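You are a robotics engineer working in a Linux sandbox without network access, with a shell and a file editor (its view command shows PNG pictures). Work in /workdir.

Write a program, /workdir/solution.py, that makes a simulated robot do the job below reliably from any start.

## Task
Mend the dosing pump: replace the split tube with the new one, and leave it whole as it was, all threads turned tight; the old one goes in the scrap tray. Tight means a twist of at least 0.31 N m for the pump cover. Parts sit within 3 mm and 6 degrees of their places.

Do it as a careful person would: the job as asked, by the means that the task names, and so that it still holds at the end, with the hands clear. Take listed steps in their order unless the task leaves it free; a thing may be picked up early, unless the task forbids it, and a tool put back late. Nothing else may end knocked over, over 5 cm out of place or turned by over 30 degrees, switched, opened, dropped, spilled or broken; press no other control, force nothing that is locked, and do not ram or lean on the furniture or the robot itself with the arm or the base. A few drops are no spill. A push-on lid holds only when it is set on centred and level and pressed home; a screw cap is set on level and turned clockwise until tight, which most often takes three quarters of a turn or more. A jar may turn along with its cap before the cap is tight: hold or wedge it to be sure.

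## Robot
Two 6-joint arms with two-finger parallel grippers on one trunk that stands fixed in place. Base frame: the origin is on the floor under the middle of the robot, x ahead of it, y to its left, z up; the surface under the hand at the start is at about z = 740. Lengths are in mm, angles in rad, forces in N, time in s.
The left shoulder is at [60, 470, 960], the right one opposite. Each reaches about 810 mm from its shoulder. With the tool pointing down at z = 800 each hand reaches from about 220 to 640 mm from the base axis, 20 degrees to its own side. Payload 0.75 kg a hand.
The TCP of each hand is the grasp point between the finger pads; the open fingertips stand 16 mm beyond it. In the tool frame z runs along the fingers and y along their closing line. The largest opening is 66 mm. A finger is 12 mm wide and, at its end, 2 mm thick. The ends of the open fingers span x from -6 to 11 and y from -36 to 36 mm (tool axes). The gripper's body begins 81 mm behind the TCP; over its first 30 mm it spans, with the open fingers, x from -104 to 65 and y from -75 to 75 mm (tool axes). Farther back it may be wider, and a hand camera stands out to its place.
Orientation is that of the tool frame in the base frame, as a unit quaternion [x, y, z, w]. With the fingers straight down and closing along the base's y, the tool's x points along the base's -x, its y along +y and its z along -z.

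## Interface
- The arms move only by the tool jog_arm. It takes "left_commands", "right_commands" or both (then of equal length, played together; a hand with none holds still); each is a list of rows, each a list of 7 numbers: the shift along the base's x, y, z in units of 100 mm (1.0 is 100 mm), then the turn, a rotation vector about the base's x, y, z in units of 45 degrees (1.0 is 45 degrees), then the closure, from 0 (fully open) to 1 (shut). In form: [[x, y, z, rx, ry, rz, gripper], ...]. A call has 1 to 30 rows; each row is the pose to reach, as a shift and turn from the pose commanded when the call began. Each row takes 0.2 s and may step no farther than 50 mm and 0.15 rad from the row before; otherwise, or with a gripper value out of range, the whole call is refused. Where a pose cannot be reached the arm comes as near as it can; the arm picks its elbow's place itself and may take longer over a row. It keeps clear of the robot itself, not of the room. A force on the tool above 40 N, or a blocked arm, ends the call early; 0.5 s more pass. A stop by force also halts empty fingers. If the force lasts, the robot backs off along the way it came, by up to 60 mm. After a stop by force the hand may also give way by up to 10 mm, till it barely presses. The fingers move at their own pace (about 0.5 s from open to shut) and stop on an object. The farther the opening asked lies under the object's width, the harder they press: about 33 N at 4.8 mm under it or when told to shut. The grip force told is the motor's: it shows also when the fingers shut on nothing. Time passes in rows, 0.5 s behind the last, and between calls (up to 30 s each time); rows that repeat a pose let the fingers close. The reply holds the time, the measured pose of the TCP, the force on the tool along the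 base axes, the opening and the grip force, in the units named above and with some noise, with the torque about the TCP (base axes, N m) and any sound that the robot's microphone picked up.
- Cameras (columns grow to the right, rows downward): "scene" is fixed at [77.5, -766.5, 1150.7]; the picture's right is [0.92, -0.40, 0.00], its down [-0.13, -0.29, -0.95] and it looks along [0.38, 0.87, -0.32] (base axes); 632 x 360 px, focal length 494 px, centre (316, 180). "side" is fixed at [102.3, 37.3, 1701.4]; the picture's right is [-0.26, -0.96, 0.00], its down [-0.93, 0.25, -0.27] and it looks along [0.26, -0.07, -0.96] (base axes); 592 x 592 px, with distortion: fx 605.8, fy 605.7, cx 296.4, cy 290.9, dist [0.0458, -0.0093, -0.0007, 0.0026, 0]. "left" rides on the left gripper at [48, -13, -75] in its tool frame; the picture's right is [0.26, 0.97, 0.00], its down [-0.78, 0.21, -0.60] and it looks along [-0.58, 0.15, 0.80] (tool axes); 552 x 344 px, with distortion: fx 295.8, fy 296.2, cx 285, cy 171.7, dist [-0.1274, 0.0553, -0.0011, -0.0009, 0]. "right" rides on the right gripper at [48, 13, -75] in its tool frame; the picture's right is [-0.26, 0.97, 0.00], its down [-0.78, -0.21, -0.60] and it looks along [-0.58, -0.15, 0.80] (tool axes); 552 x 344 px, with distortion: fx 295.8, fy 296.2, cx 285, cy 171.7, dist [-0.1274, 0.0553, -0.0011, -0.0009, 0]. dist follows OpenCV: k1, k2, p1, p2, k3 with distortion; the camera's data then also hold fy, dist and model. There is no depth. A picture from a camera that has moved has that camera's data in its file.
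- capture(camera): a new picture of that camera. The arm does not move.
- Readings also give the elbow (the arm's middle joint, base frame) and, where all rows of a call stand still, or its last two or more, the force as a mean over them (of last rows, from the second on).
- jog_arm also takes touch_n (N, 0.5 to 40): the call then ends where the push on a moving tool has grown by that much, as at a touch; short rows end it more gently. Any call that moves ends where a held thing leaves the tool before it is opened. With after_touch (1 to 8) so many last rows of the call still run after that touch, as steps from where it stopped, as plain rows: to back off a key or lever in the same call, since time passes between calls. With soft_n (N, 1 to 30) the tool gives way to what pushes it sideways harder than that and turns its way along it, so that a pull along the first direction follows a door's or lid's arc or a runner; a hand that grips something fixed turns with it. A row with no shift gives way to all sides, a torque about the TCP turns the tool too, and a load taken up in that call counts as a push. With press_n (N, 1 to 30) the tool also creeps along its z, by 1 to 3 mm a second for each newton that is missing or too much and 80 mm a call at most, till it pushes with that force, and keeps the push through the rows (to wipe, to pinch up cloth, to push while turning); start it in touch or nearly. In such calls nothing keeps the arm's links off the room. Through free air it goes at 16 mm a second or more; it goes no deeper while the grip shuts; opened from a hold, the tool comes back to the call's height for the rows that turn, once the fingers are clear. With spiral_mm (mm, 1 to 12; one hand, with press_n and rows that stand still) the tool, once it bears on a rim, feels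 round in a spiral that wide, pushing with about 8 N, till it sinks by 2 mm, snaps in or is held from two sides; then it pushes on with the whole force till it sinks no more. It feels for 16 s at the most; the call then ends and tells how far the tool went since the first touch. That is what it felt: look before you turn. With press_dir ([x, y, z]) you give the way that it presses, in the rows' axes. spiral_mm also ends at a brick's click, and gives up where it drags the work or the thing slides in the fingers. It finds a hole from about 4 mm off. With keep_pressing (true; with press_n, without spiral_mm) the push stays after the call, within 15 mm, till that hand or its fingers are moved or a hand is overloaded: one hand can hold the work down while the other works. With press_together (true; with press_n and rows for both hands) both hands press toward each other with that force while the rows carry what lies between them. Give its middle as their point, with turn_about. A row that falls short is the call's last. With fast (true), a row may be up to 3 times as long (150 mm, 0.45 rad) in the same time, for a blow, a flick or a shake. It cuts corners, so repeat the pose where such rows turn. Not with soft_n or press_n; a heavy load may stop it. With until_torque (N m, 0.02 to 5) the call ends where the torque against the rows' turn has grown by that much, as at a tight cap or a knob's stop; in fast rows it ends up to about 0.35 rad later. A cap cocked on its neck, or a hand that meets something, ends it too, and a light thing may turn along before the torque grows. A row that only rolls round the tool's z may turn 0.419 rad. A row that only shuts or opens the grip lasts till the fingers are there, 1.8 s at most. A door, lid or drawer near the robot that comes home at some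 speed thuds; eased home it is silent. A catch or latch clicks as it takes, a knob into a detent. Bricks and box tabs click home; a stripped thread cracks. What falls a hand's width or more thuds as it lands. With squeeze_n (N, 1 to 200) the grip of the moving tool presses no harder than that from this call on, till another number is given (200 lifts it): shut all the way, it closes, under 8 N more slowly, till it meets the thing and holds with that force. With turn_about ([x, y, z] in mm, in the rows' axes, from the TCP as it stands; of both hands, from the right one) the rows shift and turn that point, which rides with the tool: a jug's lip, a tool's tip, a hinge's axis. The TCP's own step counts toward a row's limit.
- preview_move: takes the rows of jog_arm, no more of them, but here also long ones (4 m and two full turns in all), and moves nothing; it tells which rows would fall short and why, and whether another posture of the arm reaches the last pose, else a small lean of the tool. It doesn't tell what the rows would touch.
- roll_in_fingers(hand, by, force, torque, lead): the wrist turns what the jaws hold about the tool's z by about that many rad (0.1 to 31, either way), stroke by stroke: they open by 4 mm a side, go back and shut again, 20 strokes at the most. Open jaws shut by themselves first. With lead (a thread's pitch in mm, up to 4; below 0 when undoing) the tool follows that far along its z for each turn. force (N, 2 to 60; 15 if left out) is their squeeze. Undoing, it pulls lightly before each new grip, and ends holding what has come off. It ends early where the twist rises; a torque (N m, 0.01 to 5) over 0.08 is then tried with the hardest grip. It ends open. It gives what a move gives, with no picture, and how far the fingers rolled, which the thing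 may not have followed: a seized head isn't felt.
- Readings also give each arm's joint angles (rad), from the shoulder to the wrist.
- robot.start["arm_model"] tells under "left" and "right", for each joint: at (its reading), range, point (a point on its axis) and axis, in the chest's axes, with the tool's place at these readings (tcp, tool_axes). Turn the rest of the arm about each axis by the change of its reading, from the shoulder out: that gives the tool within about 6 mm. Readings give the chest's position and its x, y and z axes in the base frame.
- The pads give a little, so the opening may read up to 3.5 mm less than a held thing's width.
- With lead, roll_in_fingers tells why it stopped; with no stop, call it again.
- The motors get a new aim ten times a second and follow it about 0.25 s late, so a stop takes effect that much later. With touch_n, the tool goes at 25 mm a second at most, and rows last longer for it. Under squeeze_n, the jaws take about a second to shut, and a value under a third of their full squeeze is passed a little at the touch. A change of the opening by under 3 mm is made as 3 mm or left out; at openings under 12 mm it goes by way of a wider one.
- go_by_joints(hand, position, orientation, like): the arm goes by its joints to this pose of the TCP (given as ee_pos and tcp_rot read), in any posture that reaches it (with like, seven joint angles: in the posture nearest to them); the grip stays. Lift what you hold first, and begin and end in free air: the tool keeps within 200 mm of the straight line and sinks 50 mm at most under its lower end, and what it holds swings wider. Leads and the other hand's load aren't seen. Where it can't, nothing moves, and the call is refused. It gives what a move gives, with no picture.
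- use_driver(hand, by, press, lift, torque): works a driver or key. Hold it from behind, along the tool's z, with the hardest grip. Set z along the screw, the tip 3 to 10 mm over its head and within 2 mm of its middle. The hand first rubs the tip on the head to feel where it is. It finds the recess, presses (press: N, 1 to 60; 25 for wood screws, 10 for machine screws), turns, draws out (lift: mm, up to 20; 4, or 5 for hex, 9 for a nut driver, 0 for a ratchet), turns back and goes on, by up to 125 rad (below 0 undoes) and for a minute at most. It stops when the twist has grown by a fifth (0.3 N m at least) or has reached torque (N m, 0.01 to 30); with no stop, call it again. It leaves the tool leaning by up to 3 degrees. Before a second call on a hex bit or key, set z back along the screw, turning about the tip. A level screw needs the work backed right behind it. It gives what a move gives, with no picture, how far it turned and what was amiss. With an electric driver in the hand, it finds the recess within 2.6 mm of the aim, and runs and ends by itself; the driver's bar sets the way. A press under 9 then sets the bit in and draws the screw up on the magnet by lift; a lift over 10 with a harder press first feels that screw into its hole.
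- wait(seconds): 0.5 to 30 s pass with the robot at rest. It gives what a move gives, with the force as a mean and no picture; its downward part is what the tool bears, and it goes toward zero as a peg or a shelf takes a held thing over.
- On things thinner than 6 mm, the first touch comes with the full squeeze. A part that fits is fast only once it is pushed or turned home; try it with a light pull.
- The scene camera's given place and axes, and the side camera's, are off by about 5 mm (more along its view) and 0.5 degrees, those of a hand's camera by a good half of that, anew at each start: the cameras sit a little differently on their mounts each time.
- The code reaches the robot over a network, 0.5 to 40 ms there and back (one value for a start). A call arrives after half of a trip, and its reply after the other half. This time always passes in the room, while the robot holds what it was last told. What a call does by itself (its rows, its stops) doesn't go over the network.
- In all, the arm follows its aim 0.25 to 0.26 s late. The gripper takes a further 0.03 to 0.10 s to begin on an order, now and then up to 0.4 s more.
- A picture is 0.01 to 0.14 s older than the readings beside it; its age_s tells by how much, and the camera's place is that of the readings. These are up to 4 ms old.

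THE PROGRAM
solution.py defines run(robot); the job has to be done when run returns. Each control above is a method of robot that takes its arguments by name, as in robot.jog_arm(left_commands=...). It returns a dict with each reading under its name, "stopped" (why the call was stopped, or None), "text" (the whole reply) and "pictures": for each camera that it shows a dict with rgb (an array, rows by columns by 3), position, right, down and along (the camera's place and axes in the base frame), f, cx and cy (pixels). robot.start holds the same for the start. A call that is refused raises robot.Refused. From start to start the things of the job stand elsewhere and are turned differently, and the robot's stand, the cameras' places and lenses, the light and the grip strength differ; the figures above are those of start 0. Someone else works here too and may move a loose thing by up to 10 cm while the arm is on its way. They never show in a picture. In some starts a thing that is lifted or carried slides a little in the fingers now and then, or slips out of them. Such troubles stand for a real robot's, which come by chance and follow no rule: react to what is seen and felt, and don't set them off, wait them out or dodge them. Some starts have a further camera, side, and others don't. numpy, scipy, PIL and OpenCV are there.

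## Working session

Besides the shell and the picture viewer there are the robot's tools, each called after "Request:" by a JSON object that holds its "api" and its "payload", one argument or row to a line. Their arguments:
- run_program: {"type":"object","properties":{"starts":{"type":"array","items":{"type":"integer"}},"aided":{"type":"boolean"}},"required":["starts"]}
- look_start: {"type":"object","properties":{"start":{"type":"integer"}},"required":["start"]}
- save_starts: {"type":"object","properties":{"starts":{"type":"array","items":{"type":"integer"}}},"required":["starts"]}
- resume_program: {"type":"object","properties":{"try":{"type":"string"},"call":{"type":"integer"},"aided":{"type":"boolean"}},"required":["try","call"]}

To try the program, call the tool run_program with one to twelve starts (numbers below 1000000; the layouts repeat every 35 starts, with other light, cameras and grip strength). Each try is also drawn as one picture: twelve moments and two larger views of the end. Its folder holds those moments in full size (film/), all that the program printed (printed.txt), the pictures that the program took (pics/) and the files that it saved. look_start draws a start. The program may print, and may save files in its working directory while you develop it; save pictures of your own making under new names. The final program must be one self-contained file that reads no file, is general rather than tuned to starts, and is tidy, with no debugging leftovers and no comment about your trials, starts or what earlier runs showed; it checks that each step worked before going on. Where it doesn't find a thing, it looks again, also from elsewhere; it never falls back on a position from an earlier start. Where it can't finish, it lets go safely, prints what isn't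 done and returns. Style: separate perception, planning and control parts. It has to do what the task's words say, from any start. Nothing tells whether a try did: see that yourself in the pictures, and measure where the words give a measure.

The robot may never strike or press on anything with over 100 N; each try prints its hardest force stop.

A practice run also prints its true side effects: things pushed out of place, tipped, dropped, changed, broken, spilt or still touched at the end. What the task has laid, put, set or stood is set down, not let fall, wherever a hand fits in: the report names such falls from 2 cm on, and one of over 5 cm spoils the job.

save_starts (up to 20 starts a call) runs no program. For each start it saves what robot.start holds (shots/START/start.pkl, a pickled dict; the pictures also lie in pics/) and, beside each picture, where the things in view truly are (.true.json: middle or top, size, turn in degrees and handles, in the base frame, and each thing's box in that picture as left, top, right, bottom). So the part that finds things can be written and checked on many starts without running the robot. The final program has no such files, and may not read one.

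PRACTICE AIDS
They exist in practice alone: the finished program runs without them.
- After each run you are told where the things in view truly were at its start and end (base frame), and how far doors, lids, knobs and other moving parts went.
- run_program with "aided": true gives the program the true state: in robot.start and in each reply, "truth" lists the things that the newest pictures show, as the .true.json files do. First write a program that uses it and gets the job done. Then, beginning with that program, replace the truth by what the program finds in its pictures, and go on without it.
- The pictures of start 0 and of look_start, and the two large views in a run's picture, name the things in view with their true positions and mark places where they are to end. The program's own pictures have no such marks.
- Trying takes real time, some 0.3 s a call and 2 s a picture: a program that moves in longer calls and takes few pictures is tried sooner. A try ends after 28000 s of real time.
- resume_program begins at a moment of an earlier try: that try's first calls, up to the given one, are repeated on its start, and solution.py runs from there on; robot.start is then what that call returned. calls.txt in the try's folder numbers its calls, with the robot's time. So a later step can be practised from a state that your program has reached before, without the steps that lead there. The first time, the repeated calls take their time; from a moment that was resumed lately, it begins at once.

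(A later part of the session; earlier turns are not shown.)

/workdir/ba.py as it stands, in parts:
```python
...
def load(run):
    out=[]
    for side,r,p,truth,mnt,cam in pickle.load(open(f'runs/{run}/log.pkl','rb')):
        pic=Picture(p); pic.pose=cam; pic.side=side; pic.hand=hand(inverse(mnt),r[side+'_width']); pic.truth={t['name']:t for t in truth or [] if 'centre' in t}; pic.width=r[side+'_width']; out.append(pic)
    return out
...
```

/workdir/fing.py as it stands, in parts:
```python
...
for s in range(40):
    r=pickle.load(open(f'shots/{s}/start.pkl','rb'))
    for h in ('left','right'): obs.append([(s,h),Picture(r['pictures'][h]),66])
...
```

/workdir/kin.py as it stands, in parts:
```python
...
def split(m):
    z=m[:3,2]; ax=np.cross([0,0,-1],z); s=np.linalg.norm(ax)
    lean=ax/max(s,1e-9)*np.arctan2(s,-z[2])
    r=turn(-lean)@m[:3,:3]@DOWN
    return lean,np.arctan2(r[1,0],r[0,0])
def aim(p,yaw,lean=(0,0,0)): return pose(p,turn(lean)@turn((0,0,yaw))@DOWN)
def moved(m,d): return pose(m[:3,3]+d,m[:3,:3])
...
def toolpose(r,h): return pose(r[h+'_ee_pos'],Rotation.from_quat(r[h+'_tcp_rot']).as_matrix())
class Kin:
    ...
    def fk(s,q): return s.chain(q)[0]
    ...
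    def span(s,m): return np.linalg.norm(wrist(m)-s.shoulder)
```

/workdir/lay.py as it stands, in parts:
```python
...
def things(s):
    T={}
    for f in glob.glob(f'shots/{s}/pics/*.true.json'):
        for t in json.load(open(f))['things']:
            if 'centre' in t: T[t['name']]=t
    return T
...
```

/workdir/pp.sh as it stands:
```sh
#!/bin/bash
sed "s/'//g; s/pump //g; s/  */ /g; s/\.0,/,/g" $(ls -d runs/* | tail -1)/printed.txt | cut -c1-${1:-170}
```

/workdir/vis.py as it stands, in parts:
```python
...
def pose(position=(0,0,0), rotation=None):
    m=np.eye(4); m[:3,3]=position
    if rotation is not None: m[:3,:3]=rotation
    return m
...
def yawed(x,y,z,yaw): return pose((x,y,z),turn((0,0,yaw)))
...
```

```bash
cd /workdir && python3 lay.py; cat lay.py mont.py zoom.py ba.py; ls shots/0 shots/0/pics; cat shots/0/pics/000_scene.true.json | head -c 3000
```

```text
 0 tray 402, -45,  2 | rotor  -31,  31,  -3 tube  -67, 160,   0 tray  -10,-148,   0 | L 576 R 551 447 436
 1 tray 440, -24,  0 | rotor    8,   9,  -5 tube  -67, 160,   0 tray  -11,-148,   0 | L 621 R 598 458 474
 2 tray 441,  22, -1 | rotor   11,  10,  17 tube    9, 153, -11 tray  -10,-148,   0 | L 588 R 637 491 504
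 3 tray 443, -15,  2 | rotor  -14,  30,  -8 tube  -66, 160,   0 tray  -10,-148,   0 leaflet  312, -59,   5 | L 586 R 608 451 487
 4 tray 465,  61, -3 | rotor    5,  20,   2 tube  -66, 160,   0 tray  -11,-149,   0 | L 566 R 687 425 544
 5 tray 404,  78, -5 | rotor  -32,  15,  13 tube  -68, 160,   0 tray   -9,-148,   0 leaflet  308,  65,  10 | L 488 R 647 368 514
 6 tray 456, -45, -3 | rotor  -32,  23, -14 tube  -66, 161,   0 tray  -10,-148,   0 | L 611 R 579 488 469
 7 tray 410,  41, -3 | rotor  -22,   9,  -6 tube   62, 160, -14 tray   -9,-148,   0 | L 532 R 616 500 493
 8 tray 413,  10,  0 | rotor   55,  38,   5 tube  -67, 160,   0 tray  -10,-148,   0 leaflet  320,   9,  -3 | L 587 R 659 414 477
 9 tray 451,  34,  3 | rotor  -26,  28,   0 tube  -66, 161,   0 tray  -11,-148,   0 | L 548 R 644 422 527
10 tray 417,  46,  1 | rotor   27,   3,  -1 tube  -67, 159,   0 tray   -9,-149,   0 leaflet  298,  -8,   8 | L 570 R 646 391 508
11 tray 396, -35,  2 | rotor  -29,  40,   2 tube  -67, 160,   0 tray  -10,-148,   0 leaflet  325, 135, -15 | L 557 R 564 435 438
12 tray 454, -37, -4 | rotor  -17,  15, -10 tube  -66, 160,   0 tray  -12,-148,   0 leaflet  275, 100,   2 | L 620 R 587 482 469
13 tray 403,  10,  0 | rotor    2,  18, -11 tube   64, 164,  -6 tray  -11,-147,   0 | L 561 R 606 503 470
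14 tray 412, -21,  4 | rotor   34,  42,   1 tube  -67, 160,   0 tray  -10,-149,   0 leaflet  318,  -6,   1 | L 589 R 624 434 462
15 tray 465,-107,  0 | rotor   50,  27,  12 tube  -68, 159,   0 tray  -10,-148,   0 | L 714 R 599 537 450
16 tray 449, 129, -1 | rotor   24,  31,  -6 tube  -67, 161,   0 tray  -11,-148,   0 leaflet  288, -40,   5 | L 517 R 754 371 587
17 tray 449,   5,  2 | rotor  -28,  27,  15 tube  -67, 159,   0 tray  -11,-149,   0 | L 568 R 617 441 503
18 tray 451,   6, -3 | rotor  -16,  26,  23 tube  -66, 160,   0 tray  -11,-148,   0 | L 576 R 628 449 497
19 tray 408,  22, -3 | rotor  -23,  29,   2 tube  -67, 161,   0 tray  -11,-148,   0 leaflet  272, 101,   4 | L 531 R 616 406 477
20 tray 403,-124, -2 | rotor  -20,  26,  -3 tube  -66, 161,   0 tray  -11,-147,   0 leaflet  301,  45,  -6 | L 653 R 494 516 383
21 tray 406,  -3, -2 | rotor   -4,   7,   8 tube  -67, 161,   0 tray  -11,-147,   0 | L 578 R 584 421 460
22 tray 405, -17,  4 | rotor  -20,  34,   5 tube   38, 170,   9 tray  -11,-149,   0 leaflet  306,  13,  -4 | L 557 R 584 487 459
23 tray 403, -40, -1 | rotor   64,  16,   4 tube  -18, 179, 173 tray  -10,-147,   0 | L 641 R 603 466 435
24 tray 422,  76, -1 | rotor  -13,   1,  -6 tube   21, 168, 154 tray   -9,-148,   0 leaflet  280,  53,  -2 | L 526 R 649 447 530
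25 tray 411, -48,  2 | rotor   -3,  28, -11 tube  -68, 159,   0 tray   -9,-149,   0 | L 600 R 568 455 442
26 tray 402,  56,  3 | rotor  -17,  16,   8 tube  -40, 181,   0 tray  -10,-148,   0 leaflet  294,  87,   2 | L 514 R 631 376 508
27 tray 406,  93,  0 | rotor   46,  -5,   3 tube   16, 168, -14 tray  -11,-148,   0 leaflet  318,  39,  11 | L 547 R 682 418 533
28 tray 504,  45, -3 | rotor  -18,   3, -14 tube  -67, 160,   0 tray   -9,-148,   0 | L 599 R 671 466 564
29 tray 520,  13,  1 | rotor  -34,  30,  -1 tube  -66, 160,   0 tray  -11,-148,   0 | L 603 R 665 492 563
30 tray 454, -83,  1 | rotor  -10,  29,  -3 tube  -68, 159,   0 tray   -9,-149,   0 | L 649 R 565 510 455
31 tray 407,  12, -3 | rotor   16,  19,  -7 tube  -66, 160,   0 tray  -10,-148,   0 | L 571 R 618 413 470
32 tray 404, -23,  3 | rotor   30,  27,  -2 tube  -68, 159,   0 tray   -9,-149,   0 leaflet  281,  -6,   0 | L 595 R 605 431 454
33 tray 400, 110, -1 | rotor   10,  14,  11 tube  -69, 160,   0 tray   -9,-148,   0 leaflet  311, -17,  -8 | L 492 R 689 339 542
34 tray 403,  -9, -2 | rotor   34,  -6,  -3 tube  -69, 160,   0 tray   -9,-148,   0 | L 615 R 590 423 454
import json,glob,numpy as np
from vis import *
def things(s):
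    T={}
    for f in glob.glob(f'shots/{s}/pics/*.true.json'):
        for t in json.load(open(f))['things']:
            if 'centre' in t: T[t['name']]=t
    return T
if __name__=='__main__':
  for s in range(35):
    T=things(s); tr=T['service tray']; W=yawed(*tr['centre'],np.radians(tr['yaw']+90)); I=inverse(W)
    o=f"{s:2d} tray {tr['centre'][0]:.0f},{tr['centre'][1]:4.0f},{tr['yaw']+90:3.0f} |"
    for n in ['pump rotor','new tube','scrap tray','pump leaflet']:
        if n in T:
            p=apply(I,T[n]['centre']); o+=f" {n.split()[-1]} {p[0]:4.0f},{p[1]:4.0f},{T[n]['yaw']-tr['yaw']:4.0f}"
    p=T['pump rotor']['centre']; o+=f" | L {np.hypot(p[0]-60,p[1]-470):.0f} R {np.hypot(p[0]-60,p[1]+470):.0f}"
    for n,k in(('new tube',1),('scrap tray',-1)):
        if n in T: p=T[n]['centre']; o+=f" {np.hypot(p[0]-60,p[1]-470*k):.0f}"
    print(o)
  print(T['pump leaflet'],list(T))
import sys, cv2, numpy as np
def montage(ims, cols, w=None):
    h=max(i.shape[0] for i in ims); ww=max(i.shape[1] for i in ims)
    rows=(len(ims)+cols-1)//cols
    M=np.zeros((rows*h,cols*ww,3),np.uint8)
    for k,i in enumerate(ims):
        r,c=divmod(k,cols); M[r*h:r*h+i.shape[0],c*ww:c*ww+i.shape[1]]=i
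    return M
if __name__=='__main__':
    out=sys.argv[1]; cols=int(sys.argv[2]); sc=float(sys.argv[3])
    ims=[]
    for f in sys.argv[4:]:
        i=cv2.imread(f)
        if i is None: continue
        i=cv2.resize(i,None,fx=sc,fy=sc,interpolation=cv2.INTER_CUBIC if sc>1 else cv2.INTER_AREA)
        cv2.putText(i,'/'.join(f.split('/')[-3:]).replace('pics/','')[-28:],(3,14),cv2.FONT_HERSHEY_SIMPLEX,0.45,(0,255,255),1)
        ims.append(i)
    cv2.imwrite(out,montage(ims,cols))
import sys,cv2,numpy as np
from mont import montage
# usage: out cols scale  file x y w h ...
out=sys.argv[1]; cols=int(sys.argv[2]); s=float(sys.argv[3]); a=sys.argv[4:]
ims=[]
for k in range(0,len(a),5):
    x,y,w,h=map(int,a[k+1:k+5]); i=cv2.imread(a[k])[y:y+h,x:x+w]
    i=cv2.resize(i,None,fx=s,fy=s,interpolation=cv2.INTER_CUBIC)
    i=np.clip((i/255.)**0.7*280,0,255).astype(np.uint8); ims.append(i)
cv2.imwrite(out,montage(ims,cols))
import pickle,sys
from models import *
from mont import montage
PARTS=dict(pump=pump,empty=lambda d:pump(d)+shaft(d),old=lambda d:tube(d,'brown'),new=lambda d:tube(d,'cream'),rotor=rotor,wing=wing)
def load(run):
    out=[]
    for side,r,p,truth,mnt,cam in pickle.load(open(f'runs/{run}/log.pkl','rb')):
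        pic=Picture(p); pic.pose=cam; pic.side=side; pic.hand=hand(inverse(mnt),r[side+'_width']); pic.truth={t['name']:t for t in truth or [] if 'centre' in t}; pic.width=r[side+'_width']; out.append(pic)
    return out
def tp(pic,name):
    t=pic.truth[name]; c=t['centre']; y=np.radians(t['yaw'])
    if name=='dosing pump': return yawed(c[0],c[1],c[2]+16,y)@pose((0,15,0))
    if 'tube' in name: return yawed(c[0],c[1],c[2]-17,y)@pose((0,28,0))
    if 'rotor' in name: return yawed(c[0],c[1],c[2]-20,y)
    if 'cover' in name: return yawed(c[0],c[1],c[2]-44.5,y)
if __name__=='__main__':
    S={k:Shape(f(D)) for k,f in PARTS.items()}; views=[]
    for run in ('008_start0','011_start0','012_start0'):
        for i,pic in enumerate(load(run)):
            T=pic.truth
            if pic.width<36: continue
            if run=='012_start0' and i<4: names=['new']; g=tp(pic,'new tube')
            elif 'dosing pump' in T:
                g=tp(pic,'dosing pump'); near=lambda n:n in T and np.linalg.norm(tp(pic,n)[:3,3]-g[:3,3])<2.5 and T[n]['tilt']<1
                far=lambda n:n not in T or np.linalg.norm(tp(pic,n)[:3,3]-g[:3,3])>80
                if not all(near(n) or far(n) for n in('split tube','pump rotor','pump cover')): continue
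                names=['pump' if near('pump rotor') else 'empty']+[k for k,n in (('old','split tube'),('rotor','pump rotor'),('wing','pump cover')) if near(n)]
                if np.linalg.norm(pic.pose[:3,3]-g[:3,3])>260: continue
            else: continue
            g=inverse(pic.pose)@(pose((-2,6,4) if pic.side=='right' else (0,5,0))@g)
            m,inf=fit(pic,[(S[n],np.eye(4)) for n in names],g,pic.hand,(30,24,20,14,9,6,4,3,3))
            print(run,i,pic.side,names,round(inf['good'],2),inf['n'])
            if inf['good']>0.38: views.append((pic,{n:m.copy() for n in names}))
    pickle.dump(views,open('views.pkl','wb'))
shots/0:
pics
start.pkl

shots/0/pics:
000_left.json
000_left.png
000_left.true.json
000_right.json
000_right.png
000_right.true.json
000_scene.json
000_scene.png
000_scene.true.json
000_side.json
000_side.png
000_side.true.json
{"time_s": 0.0, "things": [{"name": "dosing pump", "centre": [355.0, -15.0, 789.0], "size": [130.0, 145.0, 88.0], "yaw": -91.0, "tilt": 0, "foot_top_z": [745.0, 833.0], "box": [248, 199, 350, 276]}, {"name": "new tube", "centre": [329.0, 113.0, 760.0], "size": [76.0, 129.0, 34.0], "yaw": -88.0, "tilt": 0, "foot_top_z": [743.0, 777.0], "box": [228, 213, 249, 240]}, {"name": "pump rotor", "centre": [370.0, -15.0, 825.0], "size": [64.0, 64.0, 36.0], "yaw": -91.0, "tilt": 0, "foot_top_z": [807.0, 843.0], "box": [287, 200, 323, 219]}, {"name": "pump cover", "centre": [370.0, -15.0, 849.0], "size": [95.0, 93.0, 47.0], "yaw": -91.0, "tilt": 0, "foot_top_z": [826.0, 873.0], "box": [278, 181, 332, 221]}, {"name": "split tube", "centre": [342.0, -14.0, 822.0], "size": [76.0, 129.0, 34.0], "yaw": -91.0, "tilt": 0, "foot_top_z": [805.0, 839.0], "box": [251, 204, 297, 232]}, {"name": "scrap tray", "top": [397.0, -193.0, 749.0], "size":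 [109.0, 204.0], "yaw": -88.0}, {"name": "service tray", "centre": [402.0, -45.0, 748.0], "size": [440.0, 290.0, 16.0], "yaw": -88.0, "tilt": 0, "foot_top_z": [740.0, 756.0], "box": [218, 199, 477, 350]}, {"name": "scrap tray", "centre": [397.0, -193.0, 760.0], "size": [115.0, 210.0, 30.0], "yaw": -88.0, "tilt": 0, "foot_top_z": [745.0, 775.0], "box": [290, 252, 446, 335]}]}Traceback (most recent call last):
  File "/workdir/lay.py", line 20, in <module>
    print(T['pump leaflet'],list(T))
          ~^^^^^^^^^^^^^^^^
KeyError: 'pump leaflet'
```

View /workdir/start0/pics/000_scene.png

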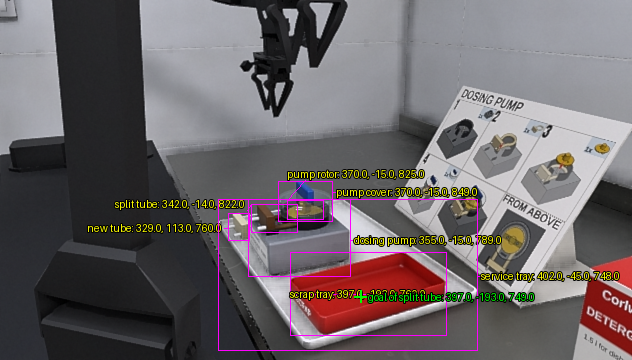

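View /workdir/start0/pics/000_left.png

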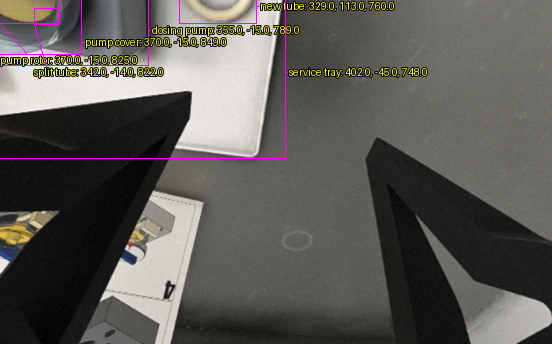

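View /workdir/start0/pics/000_right.png

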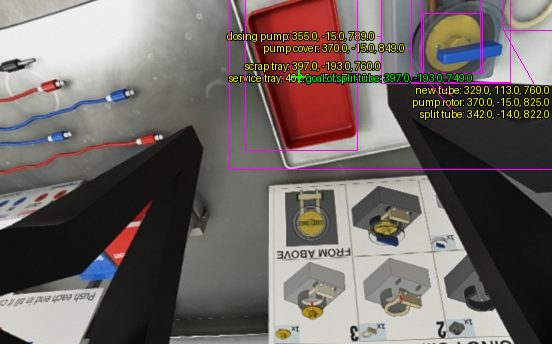

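```bash
cd /workdir && ls runs/013_start0 runs/013_start0/pics | head -120 | tr '\n' ' '; ./pp.sh 150 | head -150
```

```text
runs/013_start0: calls.txt film film.png fit001.png fit002.png fit003.png fit004.png fit005.png fit006.png fit007.png fit008.png fit009.png fit010.png fit011.png fit012.png fit013.png fit014.png fit015.png fit016.png fit017.png fit018.png fit019.png fit020.png fit021.png fit022.png fit023.png fit024.png fit025.png fit026.png fit027.png fit028.png fit029.png fit030.png fit031.png fit032.png fit033.png fit034.png fit035.png fit036.png log.pkl moves.pkl pics printed.txt solution.py  runs/013_start0/pics: 000_left.json 000_left.png 000_right.json 000_right.png 000_scene.json 000_scene.png 000_side.json 000_side.png 004_right.json 004_right.png 010_right.json 010_right.png 023_right.json 023_right.png 032_right.json 032_right.png 046_right.json 046_right.png 049_right.json 049_right.png 056_right.json 056_right.png 059_right.json 059_right.png 061_right.json 061_right.png 063_right.json 063_right.png 065_right.json 065_right.png 077_right.json 077_right.png 081_right.json 081_right.png 098_right.json 098_right.png 102_left.json 102_left.png 104_left.json 104_left.png 107_left.json 107_left.png 114_left.json 114_left.png 121_left.json 121_left.png 128_left.json 128_left.png 135_left.json 135_left.png 138_right.json 138_right.png 142_right.json 142_right.png 151_right.json 151_right.png 153_right.json 153_right.png 155_right.json 155_right.png 161_right.json 161_right.png 166_right.json 166_right.png 170_right.json 170_right.png 176_right.json 176_right.png 182_right.json 182_right.png 189_right.json 189_right.png 191_right.json calib right 0.97 [ 46.44 10.46 -73.8 ]
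calib left 0.99 [ 51.62 -12.75 -76.24]
 fit 1 0.72 670 [367.2 -7.5 808.3] [ 1.6 -0.3 -92.6]
 settle 3 [-0.86 0.75 1.12 -0.14 0.13 0.12]
 fit 2 0.67 658 [368.2 -7.9 809.1] [ 1.5 -0.3 -92.6]
 settle 3 [-0.26 -0.37 0. 0.16 0.14 -0.03]
[12] gripped [367.9 -9. 873.1] [ 1.4 -0.4 -92.6] F 2.6 4.5 0.4 M -0.05 0.14 -0.11 e 3 -11 -6 0 0 -5 w 11.0 32.8 
 fit 3 0.88 349 [368.8 -8.2 808.6] [ 1.5 -0.4 -92.3]
 settle 2 [-0. 0.45 -0.53 0.13 -0.12 0.01]
 T (dosing pump, 355, -15, 789, -91, 0) (cover, 371, -14, 864, -62, 0)
[29] down [ 339.6 -343.1 791.6] [ 1.6 -0.8 87.7] F 0.4 -0.9 -0.4 M 0.14 -0.28 0.05 e 0 0 0 0 0 0 w 11.0 32.9 stopped in row 6 (right hand): the force 
 fit 4 0.86 615 [367.2 -7.6 808.5] [ 1.4 -0.2 -92.4]
 settle 1 [-0.41 -0.57 1.31 0.06 -0.43 0.19]
 fit 5 0.8 617 [367.9 -8.2 809. ] [ 1.4 -0.4 -92.3]
 settle 1 [-0.48 0.67 -1.54 -0.24 0.22 -0.05]
[41] gripped [368.3 -9.8 846.5] [ 1.5 -0.8 -92.1] F 3.1 5.2 3.9 M -0.12 0.15 -0.1 e 4 7 10 1 -3 -4 w 20.5 32.9 
 settle 2 [ 0.16 0.67 -0.01 0.08 0.24 0.09]
 T (rotor, 370, -15, 846, -91, 0) (split tube, 343, -15, 842, -91, 2)
[46] twist [367.6 -9.7 868.3] [ 1.6 -1.1 -62.9] F -5.3 -8.4 -1.5 M 0.12 -0.07 -0.12 e 0 1 4 1 -7 -7 w 20.0 33.1 
 T (rotor, 369, -13, 847, -78, 1) (split tube, 344, -15, 826, -86, 8)
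[48] twist [368.4 -9.1 869.4] [ 1.8 -1.3 -33.4] F -3.9 -3.6 -0.3 M 0.05 -0.11 -0.08 e 0 1 9 3 -6 -12 w 20.0 33.5 
 T (rotor, 370, -13, 848, -49, 1) (split tube, 344, -15, 826, -86, 8)
[50] twist [369.3 -8.3 869.5] [ 2. -1.6 -3.4] F 2.7 5.3 1.8 M -0.09 0.12 -0.1 e 0 1 9 3 0 -10 w 20.0 33.3 
 T (rotor, 370, -13, 848, -19, 1) (split tube, 344, -15, 826, -86, 8)
 T (rotor, 370, -13, 899, -18, 1) (split tube, 344, -15, 826, -86, 8)
[56] down [ 447.6 -332.4 777.3] [ 1.4 -0.8 -92.5] F -0.7 -0.3 0.1 M 0.13 -0.16 0.09 e 0 0 0 0 0 0 w 20.0 33.1 stopped in row 8 (right hand): the force
 fit 6 0.89 316 [368.3 -9.1 813.7] [ -7.6 -0.4 -87.6]
 settle 2 [ 0.08 -0.02 1.5 0.22 0.06 -0.13]
 fit 7 0.83 307 [368.9 -9.7 813.7] [ -7.6 -0.5 -87.7]
 settle 2 [ 0.57 -0.11 -0.28 0.13 0.22 0.27]
[69] gripped [296.3 -9.3 839.2] [ -7.7 -0.7 -88. ] F -4.1 -6.4 3.3 M 0.18 -0.13 0.04 e -6 9 13 -1 -8 -1 w 13.8 32.5 
[74] down [ 351.8 -195.1 776.1] [ 0. -0.3 -88.5] F -0.5 -0.9 2.0 M 0.18 0.0 0.02 e 0 0 0 0 0 0 w 13.8 32.7 stopped in row 8 (right hand): the force on
 T (split tube, 397, -199, 764, -87, 0)
 fit 8 0.92 393 [365.9 -8.8 805.5] [ -0.6 2.4 -88.4]
 fit 9 0.97 328 [352.5 121. 744. ] [ 0.1 1.6 -84.8]
 settle 1 [-0.52 0.24 -0.81 -0.16 0.3 -0.64]
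 fit 10 0.93 420 [355.1 121.5 744.4] [ 0.1 1.7 -84.5]
 settle 1 [ 0.47 -0.19 -0.1 -0.17 -0.23 -0.22]
[89] gripped [284.2 114.6 772.5] [ 0.1 1.8 95.6] F 1.0 -1.9 4.6 M 0.19 0.05 0.06 e -8 14 10 6 -5 -14 w 13.8 32.9 
 fit 11 0.87 391 [368.9 -9.4 852.4] [ -1.4 2.4 -88.1]
 fit 12 0.93 241 [368.3 -8.7 806.1] [ -0.6 2.4 -88.1]
 rel [ 1.2 -1.3 46.3] [-0.1 -0.8 0. ]
 T (dosing pump, 355, -15, 789, -91, 0) (new tube, 341, -15, 868, -91, 1)
 settle 4 [ 0.75 0.46 0.58 0.08 -0.14 0.1 ]
[98] at 32 [298.7 -10.2 865.9] [ 0. 2.8 91.7] F 6.6 -11.5 -0.6 M 0.06 0.06 0.07 e 3 -18 13 -4 -3 -2 w 13.8 32.5 
 fit 13 0.86 392 [368.7 -8.8 837. ] [ -0.9 2.6 -88.2]
 fit 14 0.85 240 [369. -8.3 806.5] [ -0.6 2.3 -87.9]
 rel [ 0.8 -1.5 30.4] [-0.3 -0.3 -0.3]
 T (dosing pump, 355, -15, 789, -91, 0) (new tube, 341, -15, 852, -91, 0)
 settle 4 [-0.67 0.95 -1.57 0.31 -0.11 -0.14]
[104] at 12 [300. -11. 848.7] [ 0. 2.7 92.1] F -1.9 0.9 -4.9 M -0.17 -0.01 -0.01 e -6 -17 1 0 -1 8 w 13.8 33.2 
 fit 15 0.83 381 [369.6 -9.1 820.1] [ -0.9 2.5 -87.9]
 fit 16 0.75 249 [369.4 -8.1 806.5] [ -0.7 2.3 -87.8]
 rel [ 1.1 -0.4 13.5] [-0.2 -0.3 -0.1]
 T (dosing pump, 355, -15, 789, -91, 0) (new tube, 342, -15, 835, -91, 0)
[106] at -3 [300.8 -11.8 842.5] [-0.3 2.3 92.4] F 0.9 -1.4 11.0 M -0.02 -0.02 0.06 e 2 21 21 -2 -15 5 w 13.8 33.3 
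 fit 17 0.91 253 [367.4 -13.3 812.9] [ -8.2 1.6 -88.3]
 fit 18 0.92 364 [366.6 -11.6 807.8] [ -0.7 2.3 -88.8]
 rel [1.9 0.6 5.1] [ 0.5 -7.5 0.3]
 T (dosing pump, 355, -15, 789, -91, 0) (new tube, 343, -14, 826, -90, 8)
 fit 19 0.96 121 [ 448. -328.5 739.7] [ 1.9 -0.3 -106.3]
 settle 1 [-1.07 -0.41 0.28 0.16 0.09 -0.01]
 fit 20 0.94 148 [ 448.1 -329.3 739.4] [ 1.9 -0.3 -106.3]
 settle 3 [ 0.67 0.5 -0.49 0.13 -0.07 0.18]
[122] gripped [ 446.4 -332.1 776.8] [ 1.7 -0.3 -106.7] F 7.9 2.7 -0.2 M 0.03 0.13 0.02 e -3 -9 7 5 6 -5 w 20.8 32.8 
 fit 21 0.87 143 [369. -11.4 851. ] [ 1.3 -0.9 -92.5]
 fit 22 0.58 349 [367.7 -8.7 809.8] [ 1.4 -0.4 -92.7]
 rel [ 1.6 1.7 41.3] [ 0.5 -0. 0.3]
 T (dosing pump, 355, -15, 789, -91, 0) (new tube, 343, -14, 826, -90, 8) (rotor, 370, -17, 866, -94, 2)
 settle 1 [ 0.04 -0.35 -0.09 -0.03 -0.05 -0.02]
[126] at 25 [367.4 -10.9 871.1] [ 1.4 0. -93. ] F 0.9 1.6 2.7 M -0.13 -0.03 0.07 e 4 13 9 -3 -1 7 w 20.8 32.8 
 fit 23 0.91 147 [367.4 -8.9 834.3] [ 0.4 -0.4 -92.7]
 fit 24 0.55 412 [367.5 -8.5 809.5] [ 1.3 -0.3 -92.4]
 rel [-0.2 -0. 24.8] [ 0.1 -0.9 -0.3]
 T (dosing pump, 355, -15, 789, -91, 0) (new tube, 343, -14, 826, -90, 8) (rotor, 369, -15, 850, -94, 1)
 settle 1 [-0.29 -0.35 -0.22 -0.02 -0.18 0.22]
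[128] at 12 [367.8 -11. 858.5] [ 2.3 0.3 -92.9] F 0.3 2.0 2.8 M -0.07 0.03 -0.09 e -1 9 14 -4 -6 -5 w 20.8 33.0 
 fit 25 0.92 147 [367.7 -8.5 822. ] [ 1.2 -0.1 -92.6]
 fit 26 0.51 491 [367.2 -8.8 811. ] [ 1.3 0. -91.9]
 rel [-0.6 0.5 10.9] [ 0.1 -0.2 -0.7]
 T (dosing pump, 355, -15, 789, -91, 0) (new tube, 343, -14, 826, -90, 8) (rotor, 370, -15, 838, -94, 0)
[130] at -3 [368.2 -11.1 850.3] [ 2.5 0.4 -92.4] F 1.7 2.6 12.9 M -0.17 0.18 -0.01 e 0 16 27 1 -24 -10 w 20.8 32.9 
 fit 27 0.94 161 [368.5 -7.9 814.1] [ 3.1 -1.9 -94.1]
 fit 28 0.6 514 [368.3 -8.2 808.8] [ 1.3 -0.1 -92.4]
 rel [-0.4 0.2 5.3] [ 1.7 1.9 -1.7]
 T (dosing pump, 355, -15, 789, -91, 0) (new tube, 344, -14, 826, -90, 7) (rotor, 369, -15, 829, -93, 3)
 fit 29 1.0 51 [ 343.2 -341.3 719.6] [ 1.5 -1.1 -92.2]
 settle 2 [-0.2 -0.58 0.23 -0.06 0.27 0.03]
 fit 30 1.0 114 [ 341.4 -341.3 719.5] [ 1.5 -1.3 -92.1]
 settle 1 [ 0.92 0.22 1.1 0.09 -0.36 0.15]
[144] gripped [ 338.8 -342.6 782.7] [ 1.6 -0.8 88.1] F 1.5 -0.1 3.6 M -0.09 -0.19 -0.07 e 8 13 5 -1 0 4 w 11.0 32.6 
 fit 31 0.76 103 [369.1 -10.7 849.4] [ -0.7 -2. -63.1]
 fit 32 0.59 421 [368.4 -8.2 810.9] [ 1.2 -0.1 -92.6]
 rel [ 1.7 0.8 38.6] [ 2. -1.8 29.5]
 T (dosing pump, 355, -15, 789, -91, 0) (cover, 369, -16, 891, -61, 3)
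 settle 4 [ 2.18 0.86 0.86 0.14 -0.21 -0.29]
[152] at 22 [366.3 -11.6 899.1] [ 2.9 2.3 117.8] F -8.4 -11.8 -3.0 M 0.11 -0.05 0.0 e -4 16 -17 0 12 3 w 11.0 33.4 
 fit 33 0.87 102 [366.4 -10.5 832.4] [ 0.6 0. -62.4]
 fit 34 0.49 438 [368.6 -8.6 811.6] [ 1.2 -0.1 -92.5]
 rel [ 1.6 -2.1 20.9] [-0.1 -0.7 30.1]
 T (dosing pump, 355, -15, 789, -91, 0) (cover, 367, -16, 873, -61, 2)
 settle 4 [-0.02 0.08 -1.08 0. 0.17 0.09]
[158] at 12 [368.4 -10.7 891.3] [ 3.5 2. 117.7] F -0.2 -0.5 -5.1 M 0.07 -0.1 0.1 e 4 -12 -9 2 3 10 w 11.0 32.9 
 fit 35 0.95 103 [369. -9.6 824.9] [ 0.7 -0.6 -62.6]
 fit 36 0.49 452 [368.6 -9.1 811.9] [ 1.2 -0. -92.4]
 rel [ 0.2 0.4 13.1] [ 0.5 -0.5 29.8]
 T (dosing pump, 355, -15, 789, -91, 0) (cover, 369, -15, 866, -61, 1)
 settle 0 [ 1.23 -1.37 -3.55 -0.36 0.23 0.06]
[160] at 1 [367.4 -9.4 882.8] [ 4.3 2.3 117.8] F 3.1 7.6 7.7 M -0.44 -0.15 -0.18 e -7 17 3 6 4 -5 w 11.0 32.5 
 T (dosing pump, 355, -15, 789, -91, 0) (cover, 368, -14, 857, -61, 1)
[162] screw [369.8 -9.9 880.8] [ 4.5 2.2 72.7] F 2.4 2.8 4.5 M -0.03 -0.23 0.09 e -3 12 5 7 7 11 w 11.0 33.0 
 T (dosing pump, 355, -15, 789, -91, 0) (cover, 371, -14, 855, -106, 3)
[164] screw [370.6 -10.8 882. ] [ 4.2 2.3 26.6] F 0.0 0.0 3.5 M 0.06 -0.07 0.13 e 0 11 12 5 -4 10 w 11.0 32.6 
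 T (dosing pump, 355, -15, 789, -91, 0) (cover, 371, -15, 856, -152, 5)
[166] screw [372.4 -11.9 883. ] [ 4.1 2.3 -19. ] F -0.1 -1.4 5.0 M -0.21 -0.08 0.18 e 2 10 21 8 -13 16 w 11.0 32.8 
 T (dosing pump, 355, -15, 789, -91, 0) (cover, 372, -15, 857, 163, 6)
[168] screw [373.8 -12.5 881.3] [ 4.2 2.5 -65. ] F 2.8 3.1 4.8 M -0.24 -0.07 0.17 e 7 8 19 3 -9 19 w 11.0 33.2 
 T (dosing pump, 355, -15, 789, -91, 0) (cover, 374, -16, 856, 117, 4)
[170] screw [370.3 -10.8 880. ] [ 4.1 2.9 -110.5] F 3.6 4.4 6.6 M -0.27 -0.25 0.22 e 3 6 20 -2 -11 21 w 11.0 32.4 
 T (dosing pump, 355, -15, 789, -91, 0) (cover, 371, -14, 855, 71, 3)
 settle 3 [-0.61 -0.63 -0.35 0. 0.09 0.03]
[180] screw [369.3 -9.3 876.9] [ 1.5 -0.3 24.5] F -0.7 -2.5 -1.4 M 0.19 -0.27 0.17 e -5 -12 6 4 -10 15 w 11.0 33.3 
 T (dosing pump, 355, -14, 789, -91, 0) (cover, 370, -15, 853, 26, 0)
[182] screw [368.1 -8.7 876.5] [ 1.5 -0. -21.2] F -2.5 -2.4 -1.3 M 0.18 -0.26 0.18 e -6 -11 8 1 -12 16 w 11.0 33.0 
 T (dosing pump, 353, -12, 789, -93, 0) (cover, 369, -13, 853, -19, 0)
[184] screw [366.2 -8.1 876.2] [ 1.5 0.1 -67.2] F -4.4 -2.8 -1.1 M 0.22 -0.2 0.19 e -8 -13 9 -3 -16 15 w 11.0 32.7 
 T (dosing pump, 352, -10, 789, -94, 0) (cover, 367, -11, 852, -65, 0)
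[186] screw [365.2 -8.4 875.6] [ 1.6 0.3 -112.8] F -5.2 -4.5 -0.6 M 0.24 -0.24 0.18 e -8 -9 -1 -5 -11 16 w 11.0 33.4 
 T (dosing pump, 353, -11, 789, -94, 0) (cover, 367, -12, 851, -111, 0)
 settle 3 [-0.61 -1.73 0.65 -0.25 0.08 -0.1 ]
[197] screw [365.4 -7.1 875. ] [ 1.5 -0. 22.4] F 3.0 4.6 -0.1 M 0.17 0.0 0.18 e -9 -8 10 2 -9 12 w 11.0 32.6 
 T (dosing pump, 353, -11, 789, -94, 0) (cover, 368, -12, 851, -156, 0)
[199] screw [365.2 -6.7 874.3] [ 1.6 0. -23.3] F 0.9 2.9 -0.3 M 0.05 -0.03 0.17 e -9 -8 9 0 -7 16 w 11.0 33.2 
 T (dosing pump, 353, -11, 789, -94, 0) (cover, 368, -12, 851, 158, 0)
[201] screw [365.4 -6.4 873.8] [ 1.7 -0.1 -69.2] F -1.0 1.2 -1.2 M 0.08 -0.18 0.19 e -9 -9 8 -1 -6 15 w 11.0 33.1 
 T (dosing pump, 353, -11, 789, -94, 0) (cover, 368, -12, 850, 113, 0)
[203] screw [365.7 -6.5 873.5] [ 1.8 -0. -111.9] F 1.7 1.7 -0.1 M 0.08 -0.12 0.72 e -6 -9 9 -2 -4 35 w 11.2 32.9 
 T (dosing pump, 353, -11, 789, -94, 0) (cover, 368, -12, 850, 72, 0)
 settle 3 [ 1.89 1.07 1.95 0.45 -0.15 -0.1 ]
[214] tighten [364.4 -10.7 874.5] [ 0.6 0.1 67.6] F 4.5 4.4 0.6 M -0.14 -0.05 0.72 e -1 -7 4 7 -10 32 w 11.2 33.3 
[215] open [365.4 -9.9 874.7] [ 1. -0.2 66.4] F 5.5 7.2 -1.4 M -0.08 0.09 0.1 e -1 -7 4 7 -5 9 w 40.2 0.1 
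 T (dosing pump, 353, -11, 789, -94, 0) (new tube, 343, -9, 826, -93, 6) (rotor, 368, -11, 826, -94, 4) (cover, 368, -12, 850, 72, 0)
```

```bash
cd /workdir && python3 mont.py v/a.png 3 0.7 runs/013_start0/fit00{1,2,4,6,8,9}.png runs/013_start0/fit0{13,15,17,23,29,33}.png
```

```text
(no output)
```

View /workdir/v/a.png

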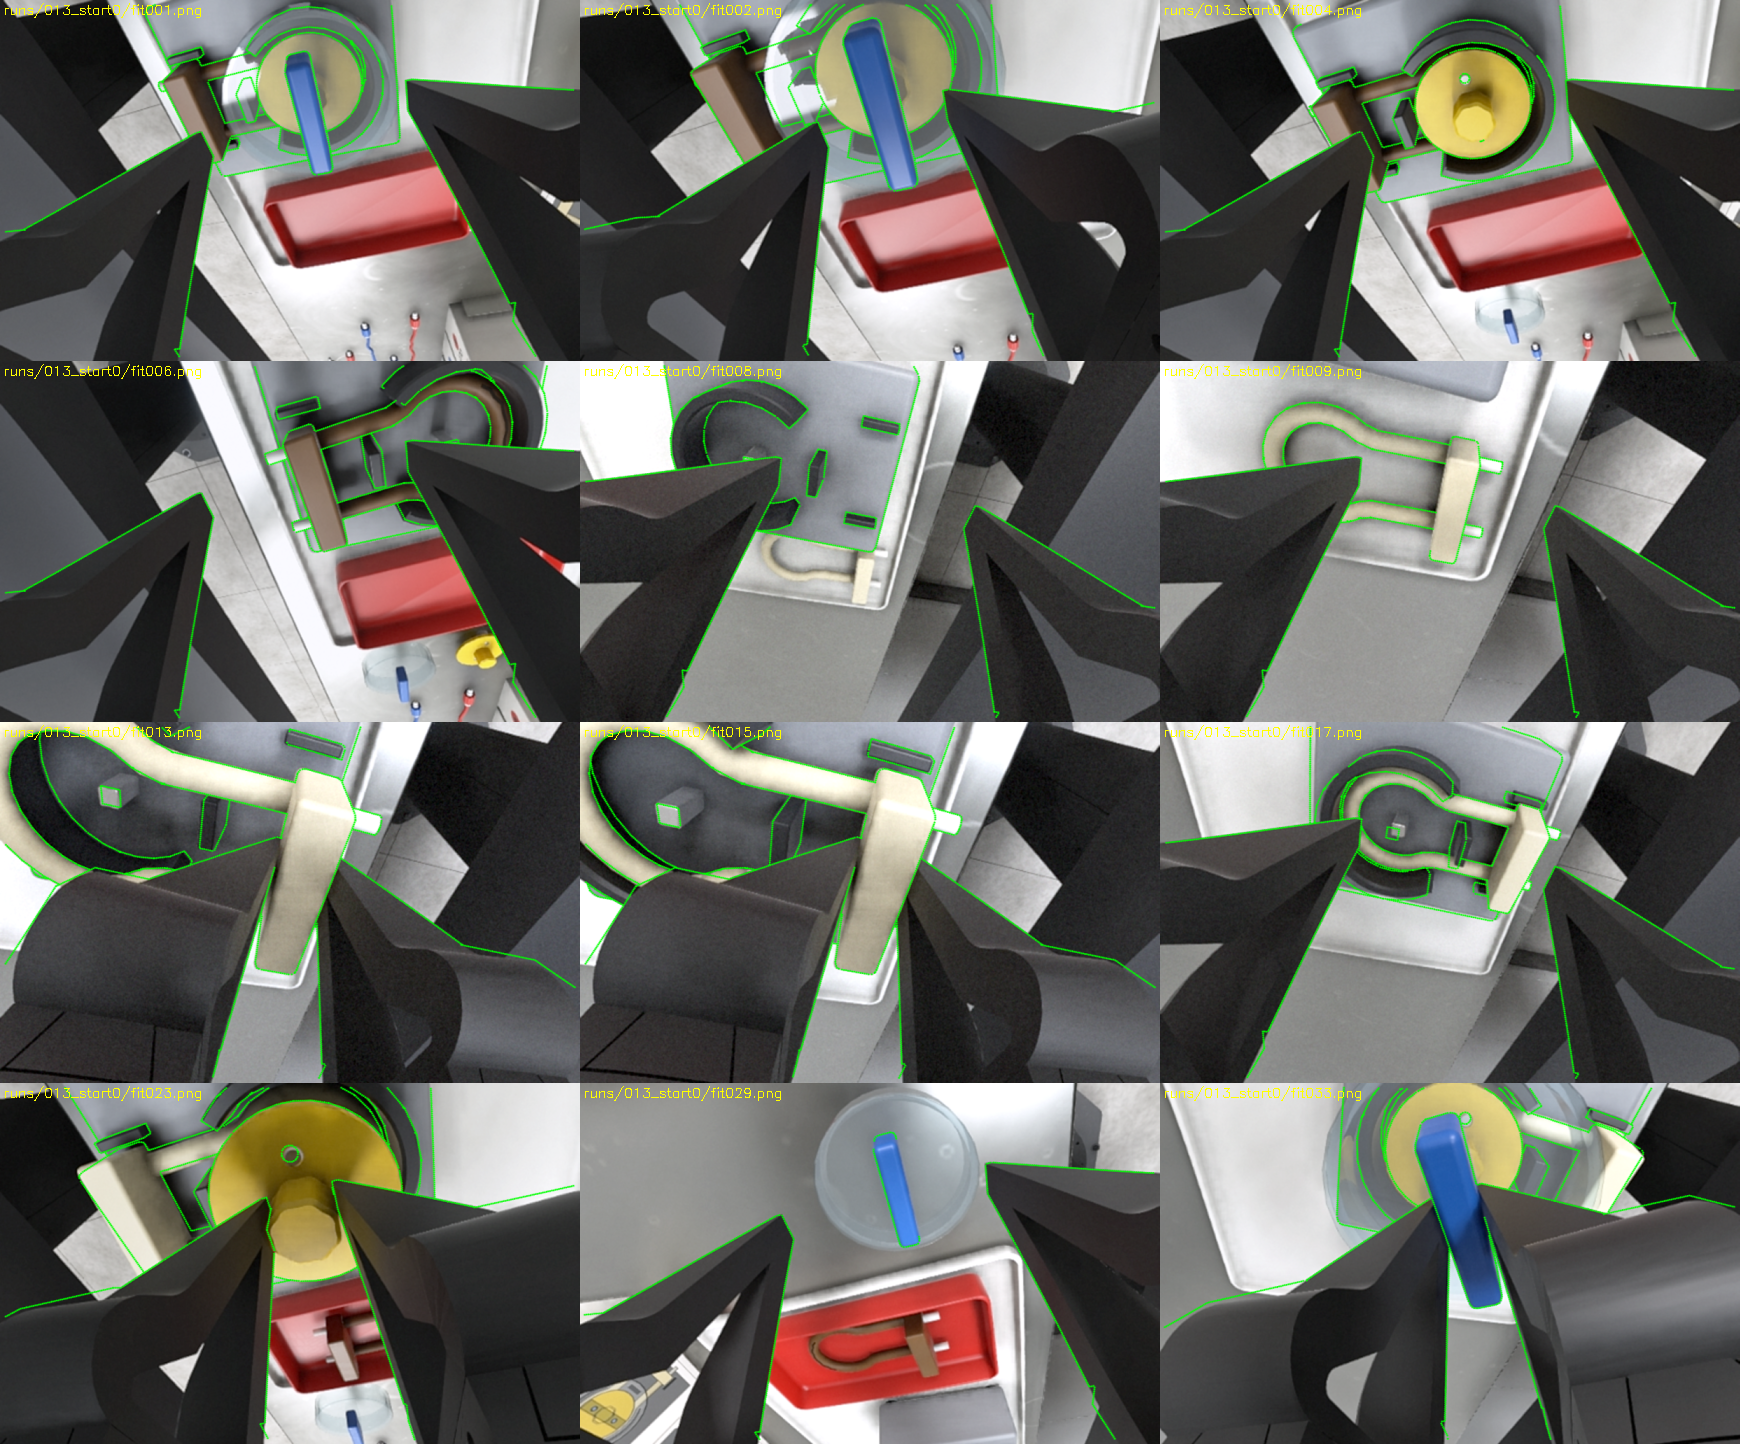

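```bash
cd /workdir && cat > reach.py <<'E'
import pickle
from kin import *
from lay import things
st=pickle.load(open('shots/0/start.pkl','rb'))
K={h:Kin(st,h) for h in('left','right')}
k=K['right']; print(k.point,k.axis,k.range,k.at,sep='\n')
for q2 in (0,0.1,0.17,0.24,0.3,0.35,0.45,0.6,0.8):
    q=k.at.copy(); q[2]=q2; print(q2,round(k.span(k.fk(q)),1),end='; ')
print()
def need(h,Xs,lim=592):
    for l in (0,5,10,15,20,25,30,35,40,45):
        for sg in (1,-1):
            g=aim((0,-71.75,26),0,(0,np.radians(l*sg),0))
            if all(K[h].span(moved(X@g,(0,0,z)))<lim for X in Xs for z in(0,40)): return l
    return 99
for s in range(35):
    T=things(s); f=lambda n,z,dy=0:yawed(*T[n]['centre'][:2],z,np.radians(T[n]['yaw']))@pose((0,dy,0))
    W=f('pump rotor',807); N=f('new tube',745,28); S=f('scrap tray',749,28)
    print(s,'cover',*[int(K[h].span(W@aim((0,0,64),0))) for h in K],'old',*[need(h,[W,S]) for h in K],'new',*[need(h,[W,N]) for h in K],end=' | ' if s%2==0 else '\n')
print()
for s in range(12):
    st=pickle.load(open(f'shots/{s}/start.pkl','rb')); print(s,st['left_ee_pos'],np.degrees(np.r_[split(toolpose(st,'left'))[0][:2],split(toolpose(st,'left'))[1]]).round(),st['right_ee_pos'],np.degrees(np.r_[split(toolpose(st,'right'))[0][:2],split(toolpose(st,'right'))[1]]).round(),list(st['pictures']))
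E
python3 reach.py
```

```text
[[  60.  -470.   911.9]
 [  60.  -470.   960. ]
 [ 115.5 -404.2 1253.5]
 [ 242.3 -254.  1290.6]
 [ 305.7 -178.9 1309.1]
 [ 304.2 -180.7 1204.4]]
[[ 0.    0.    1.  ]
 [-0.76  0.64  0.  ]
 [-0.76  0.64  0.  ]
 [ 0.63  0.75  0.19]
 [-0.76  0.64 -0.  ]
 [-0.01 -0.02 -1.  ]]
[[-3.05  3.05]
 [-1.82  1.22]
 [ 0.03  3.11]
 [-3.05  3.05]
 [-1.83  2.2 ]
 [-3.05  3.05]]
[ 0.87  0.09  1.29 -0.    1.78  0.86]
0 602.9; 0.1 605.1; 0.17 605.7; 0.24 605.6; 0.3 605.0; 0.35 604.0; 0.45 600.9; 0.6 593.5; 0.8 578.3; 
0 cover 586 561 old 99 0 new 0 15 | 1 cover 630 608 old 99 0 new 0 25
2 cover 598 646 old 35 0 new 0 99 | 3 cover 596 618 old 99 0 new 0 30
4 cover 576 696 old 25 25 new 0 99 | 5 cover 500 656 old 5 10 new 0 99
6 cover 620 589 old 99 0 new 0 25 | 7 cover 543 625 old 20 5 new 0 99
8 cover 597 668 old 30 15 new 0 35 | 9 cover 558 653 old 35 10 new 0 45
10 cover 580 655 old 25 10 new 0 45 | 11 cover 568 574 old 45 0 new 0 15
12 cover 629 597 old 99 0 new 0 30 | 13 cover 571 615 old 30 0 new 0 99
14 cover 598 634 old 45 0 new 0 20 | 15 cover 722 609 old 99 0 new 35 5
16 cover 528 761 old 5 99 new 0 99 | 17 cover 578 626 old 45 0 new 0 35
18 cover 587 637 old 40 0 new 0 40 | 19 cover 542 625 old 25 5 new 0 40
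20 cover 662 506 old 99 0 new 15 0 | 21 cover 588 594 old 35 0 new 0 30
22 cover 568 593 old 40 0 new 0 99 | 23 cover 650 613 old 99 0 new 10 99
24 cover 537 658 old 15 15 new 0 99 | 25 cover 610 578 old 99 0 new 0 15
26 cover 525 640 old 20 5 new 0 99 | 27 cover 558 690 old 5 25 new 0 99
28 cover 609 680 old 40 20 new 0 99 | 29 cover 613 674 old 99 15 new 0 99
30 cover 658 576 old 99 0 new 10 10 | 31 cover 581 628 old 30 5 new 0 35
32 cover 605 614 old 45 0 new 0 20 | 33 cover 504 698 old 0 25 new 0 99
34 cover 624 600 old 35 0 new 0 25 | 
0 [378.1, 176.3, 981.9] [ 1.  1. -0.] [303.2, -182.3, 1109.3] [-1.  1.  0.] ['scene', 'right', 'left', 'side']
1 [263.1, 120.8, 1067.5] [ 1.  1. -0.] [360.7, -210.7, 1047.5] [-1.  1.  0.] ['scene', 'right', 'left', 'side']
2 [318.5, 155.7, 1063.7] [ 1.  1. -0.] [336.1, -106.5, 1038.5] [-1.  1.  0.] ['scene', 'right', 'left', 'side']
3 [331.8, 122.0, 981.6] [ 1.  1. -0.] [336.4, -103.8, 1002.1] [-1.  1.  0.] ['scene', 'right', 'left', 'side']
4 [368.6, 291.6, 1038.0] [ 1.  1. -0.] [281.2, -63.2, 1045.4] [-1.  0.  0.] ['scene', 'right', 'left', 'side']
5 [324.7, 264.4, 1033.9] [ 1.  1. -0.] [349.2, -35.7, 980.5] [-1.  1.  0.] ['scene', 'right', 'left', 'side']
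6 [323.2, 144.4, 1062.7] [ 1.  1. -0.] [360.5, -210.5, 1055.9] [-1.  1.  0.] ['scene', 'right', 'left', 'side']
7 [374.1, 241.5, 1055.9] [1. 1. 0.] [283.5, -50.0, 1040.3] [-1.  1.  0.] ['scene', 'right', 'left', 'side']
8 [309.9, 171.9, 1069.8] [ 1.  1. -0.] [342.7, -77.7, 980.9] [-1.  1.  0.] ['scene', 'right', 'left', 'side']
9 [351.6, 227.4, 1079.6] [ 1.  1. -0.] [336.4, -103.4, 1020.3] [-1.  1.  0.] ['scene', 'right', 'left', 'side']
10 [340.8, 243.0, 1101.2] [1. 1. 0.] [339.7, -88.8, 980.9] [-1.  1.  0.] ['scene', 'right', 'left', 'side']
11 [379.5, 173.1, 981.8] [ 1.  1. -0.] [311.5, -166.4, 1057.0] [-1.  1.  0.] ['scene', 'right', 'left', 'side']
```

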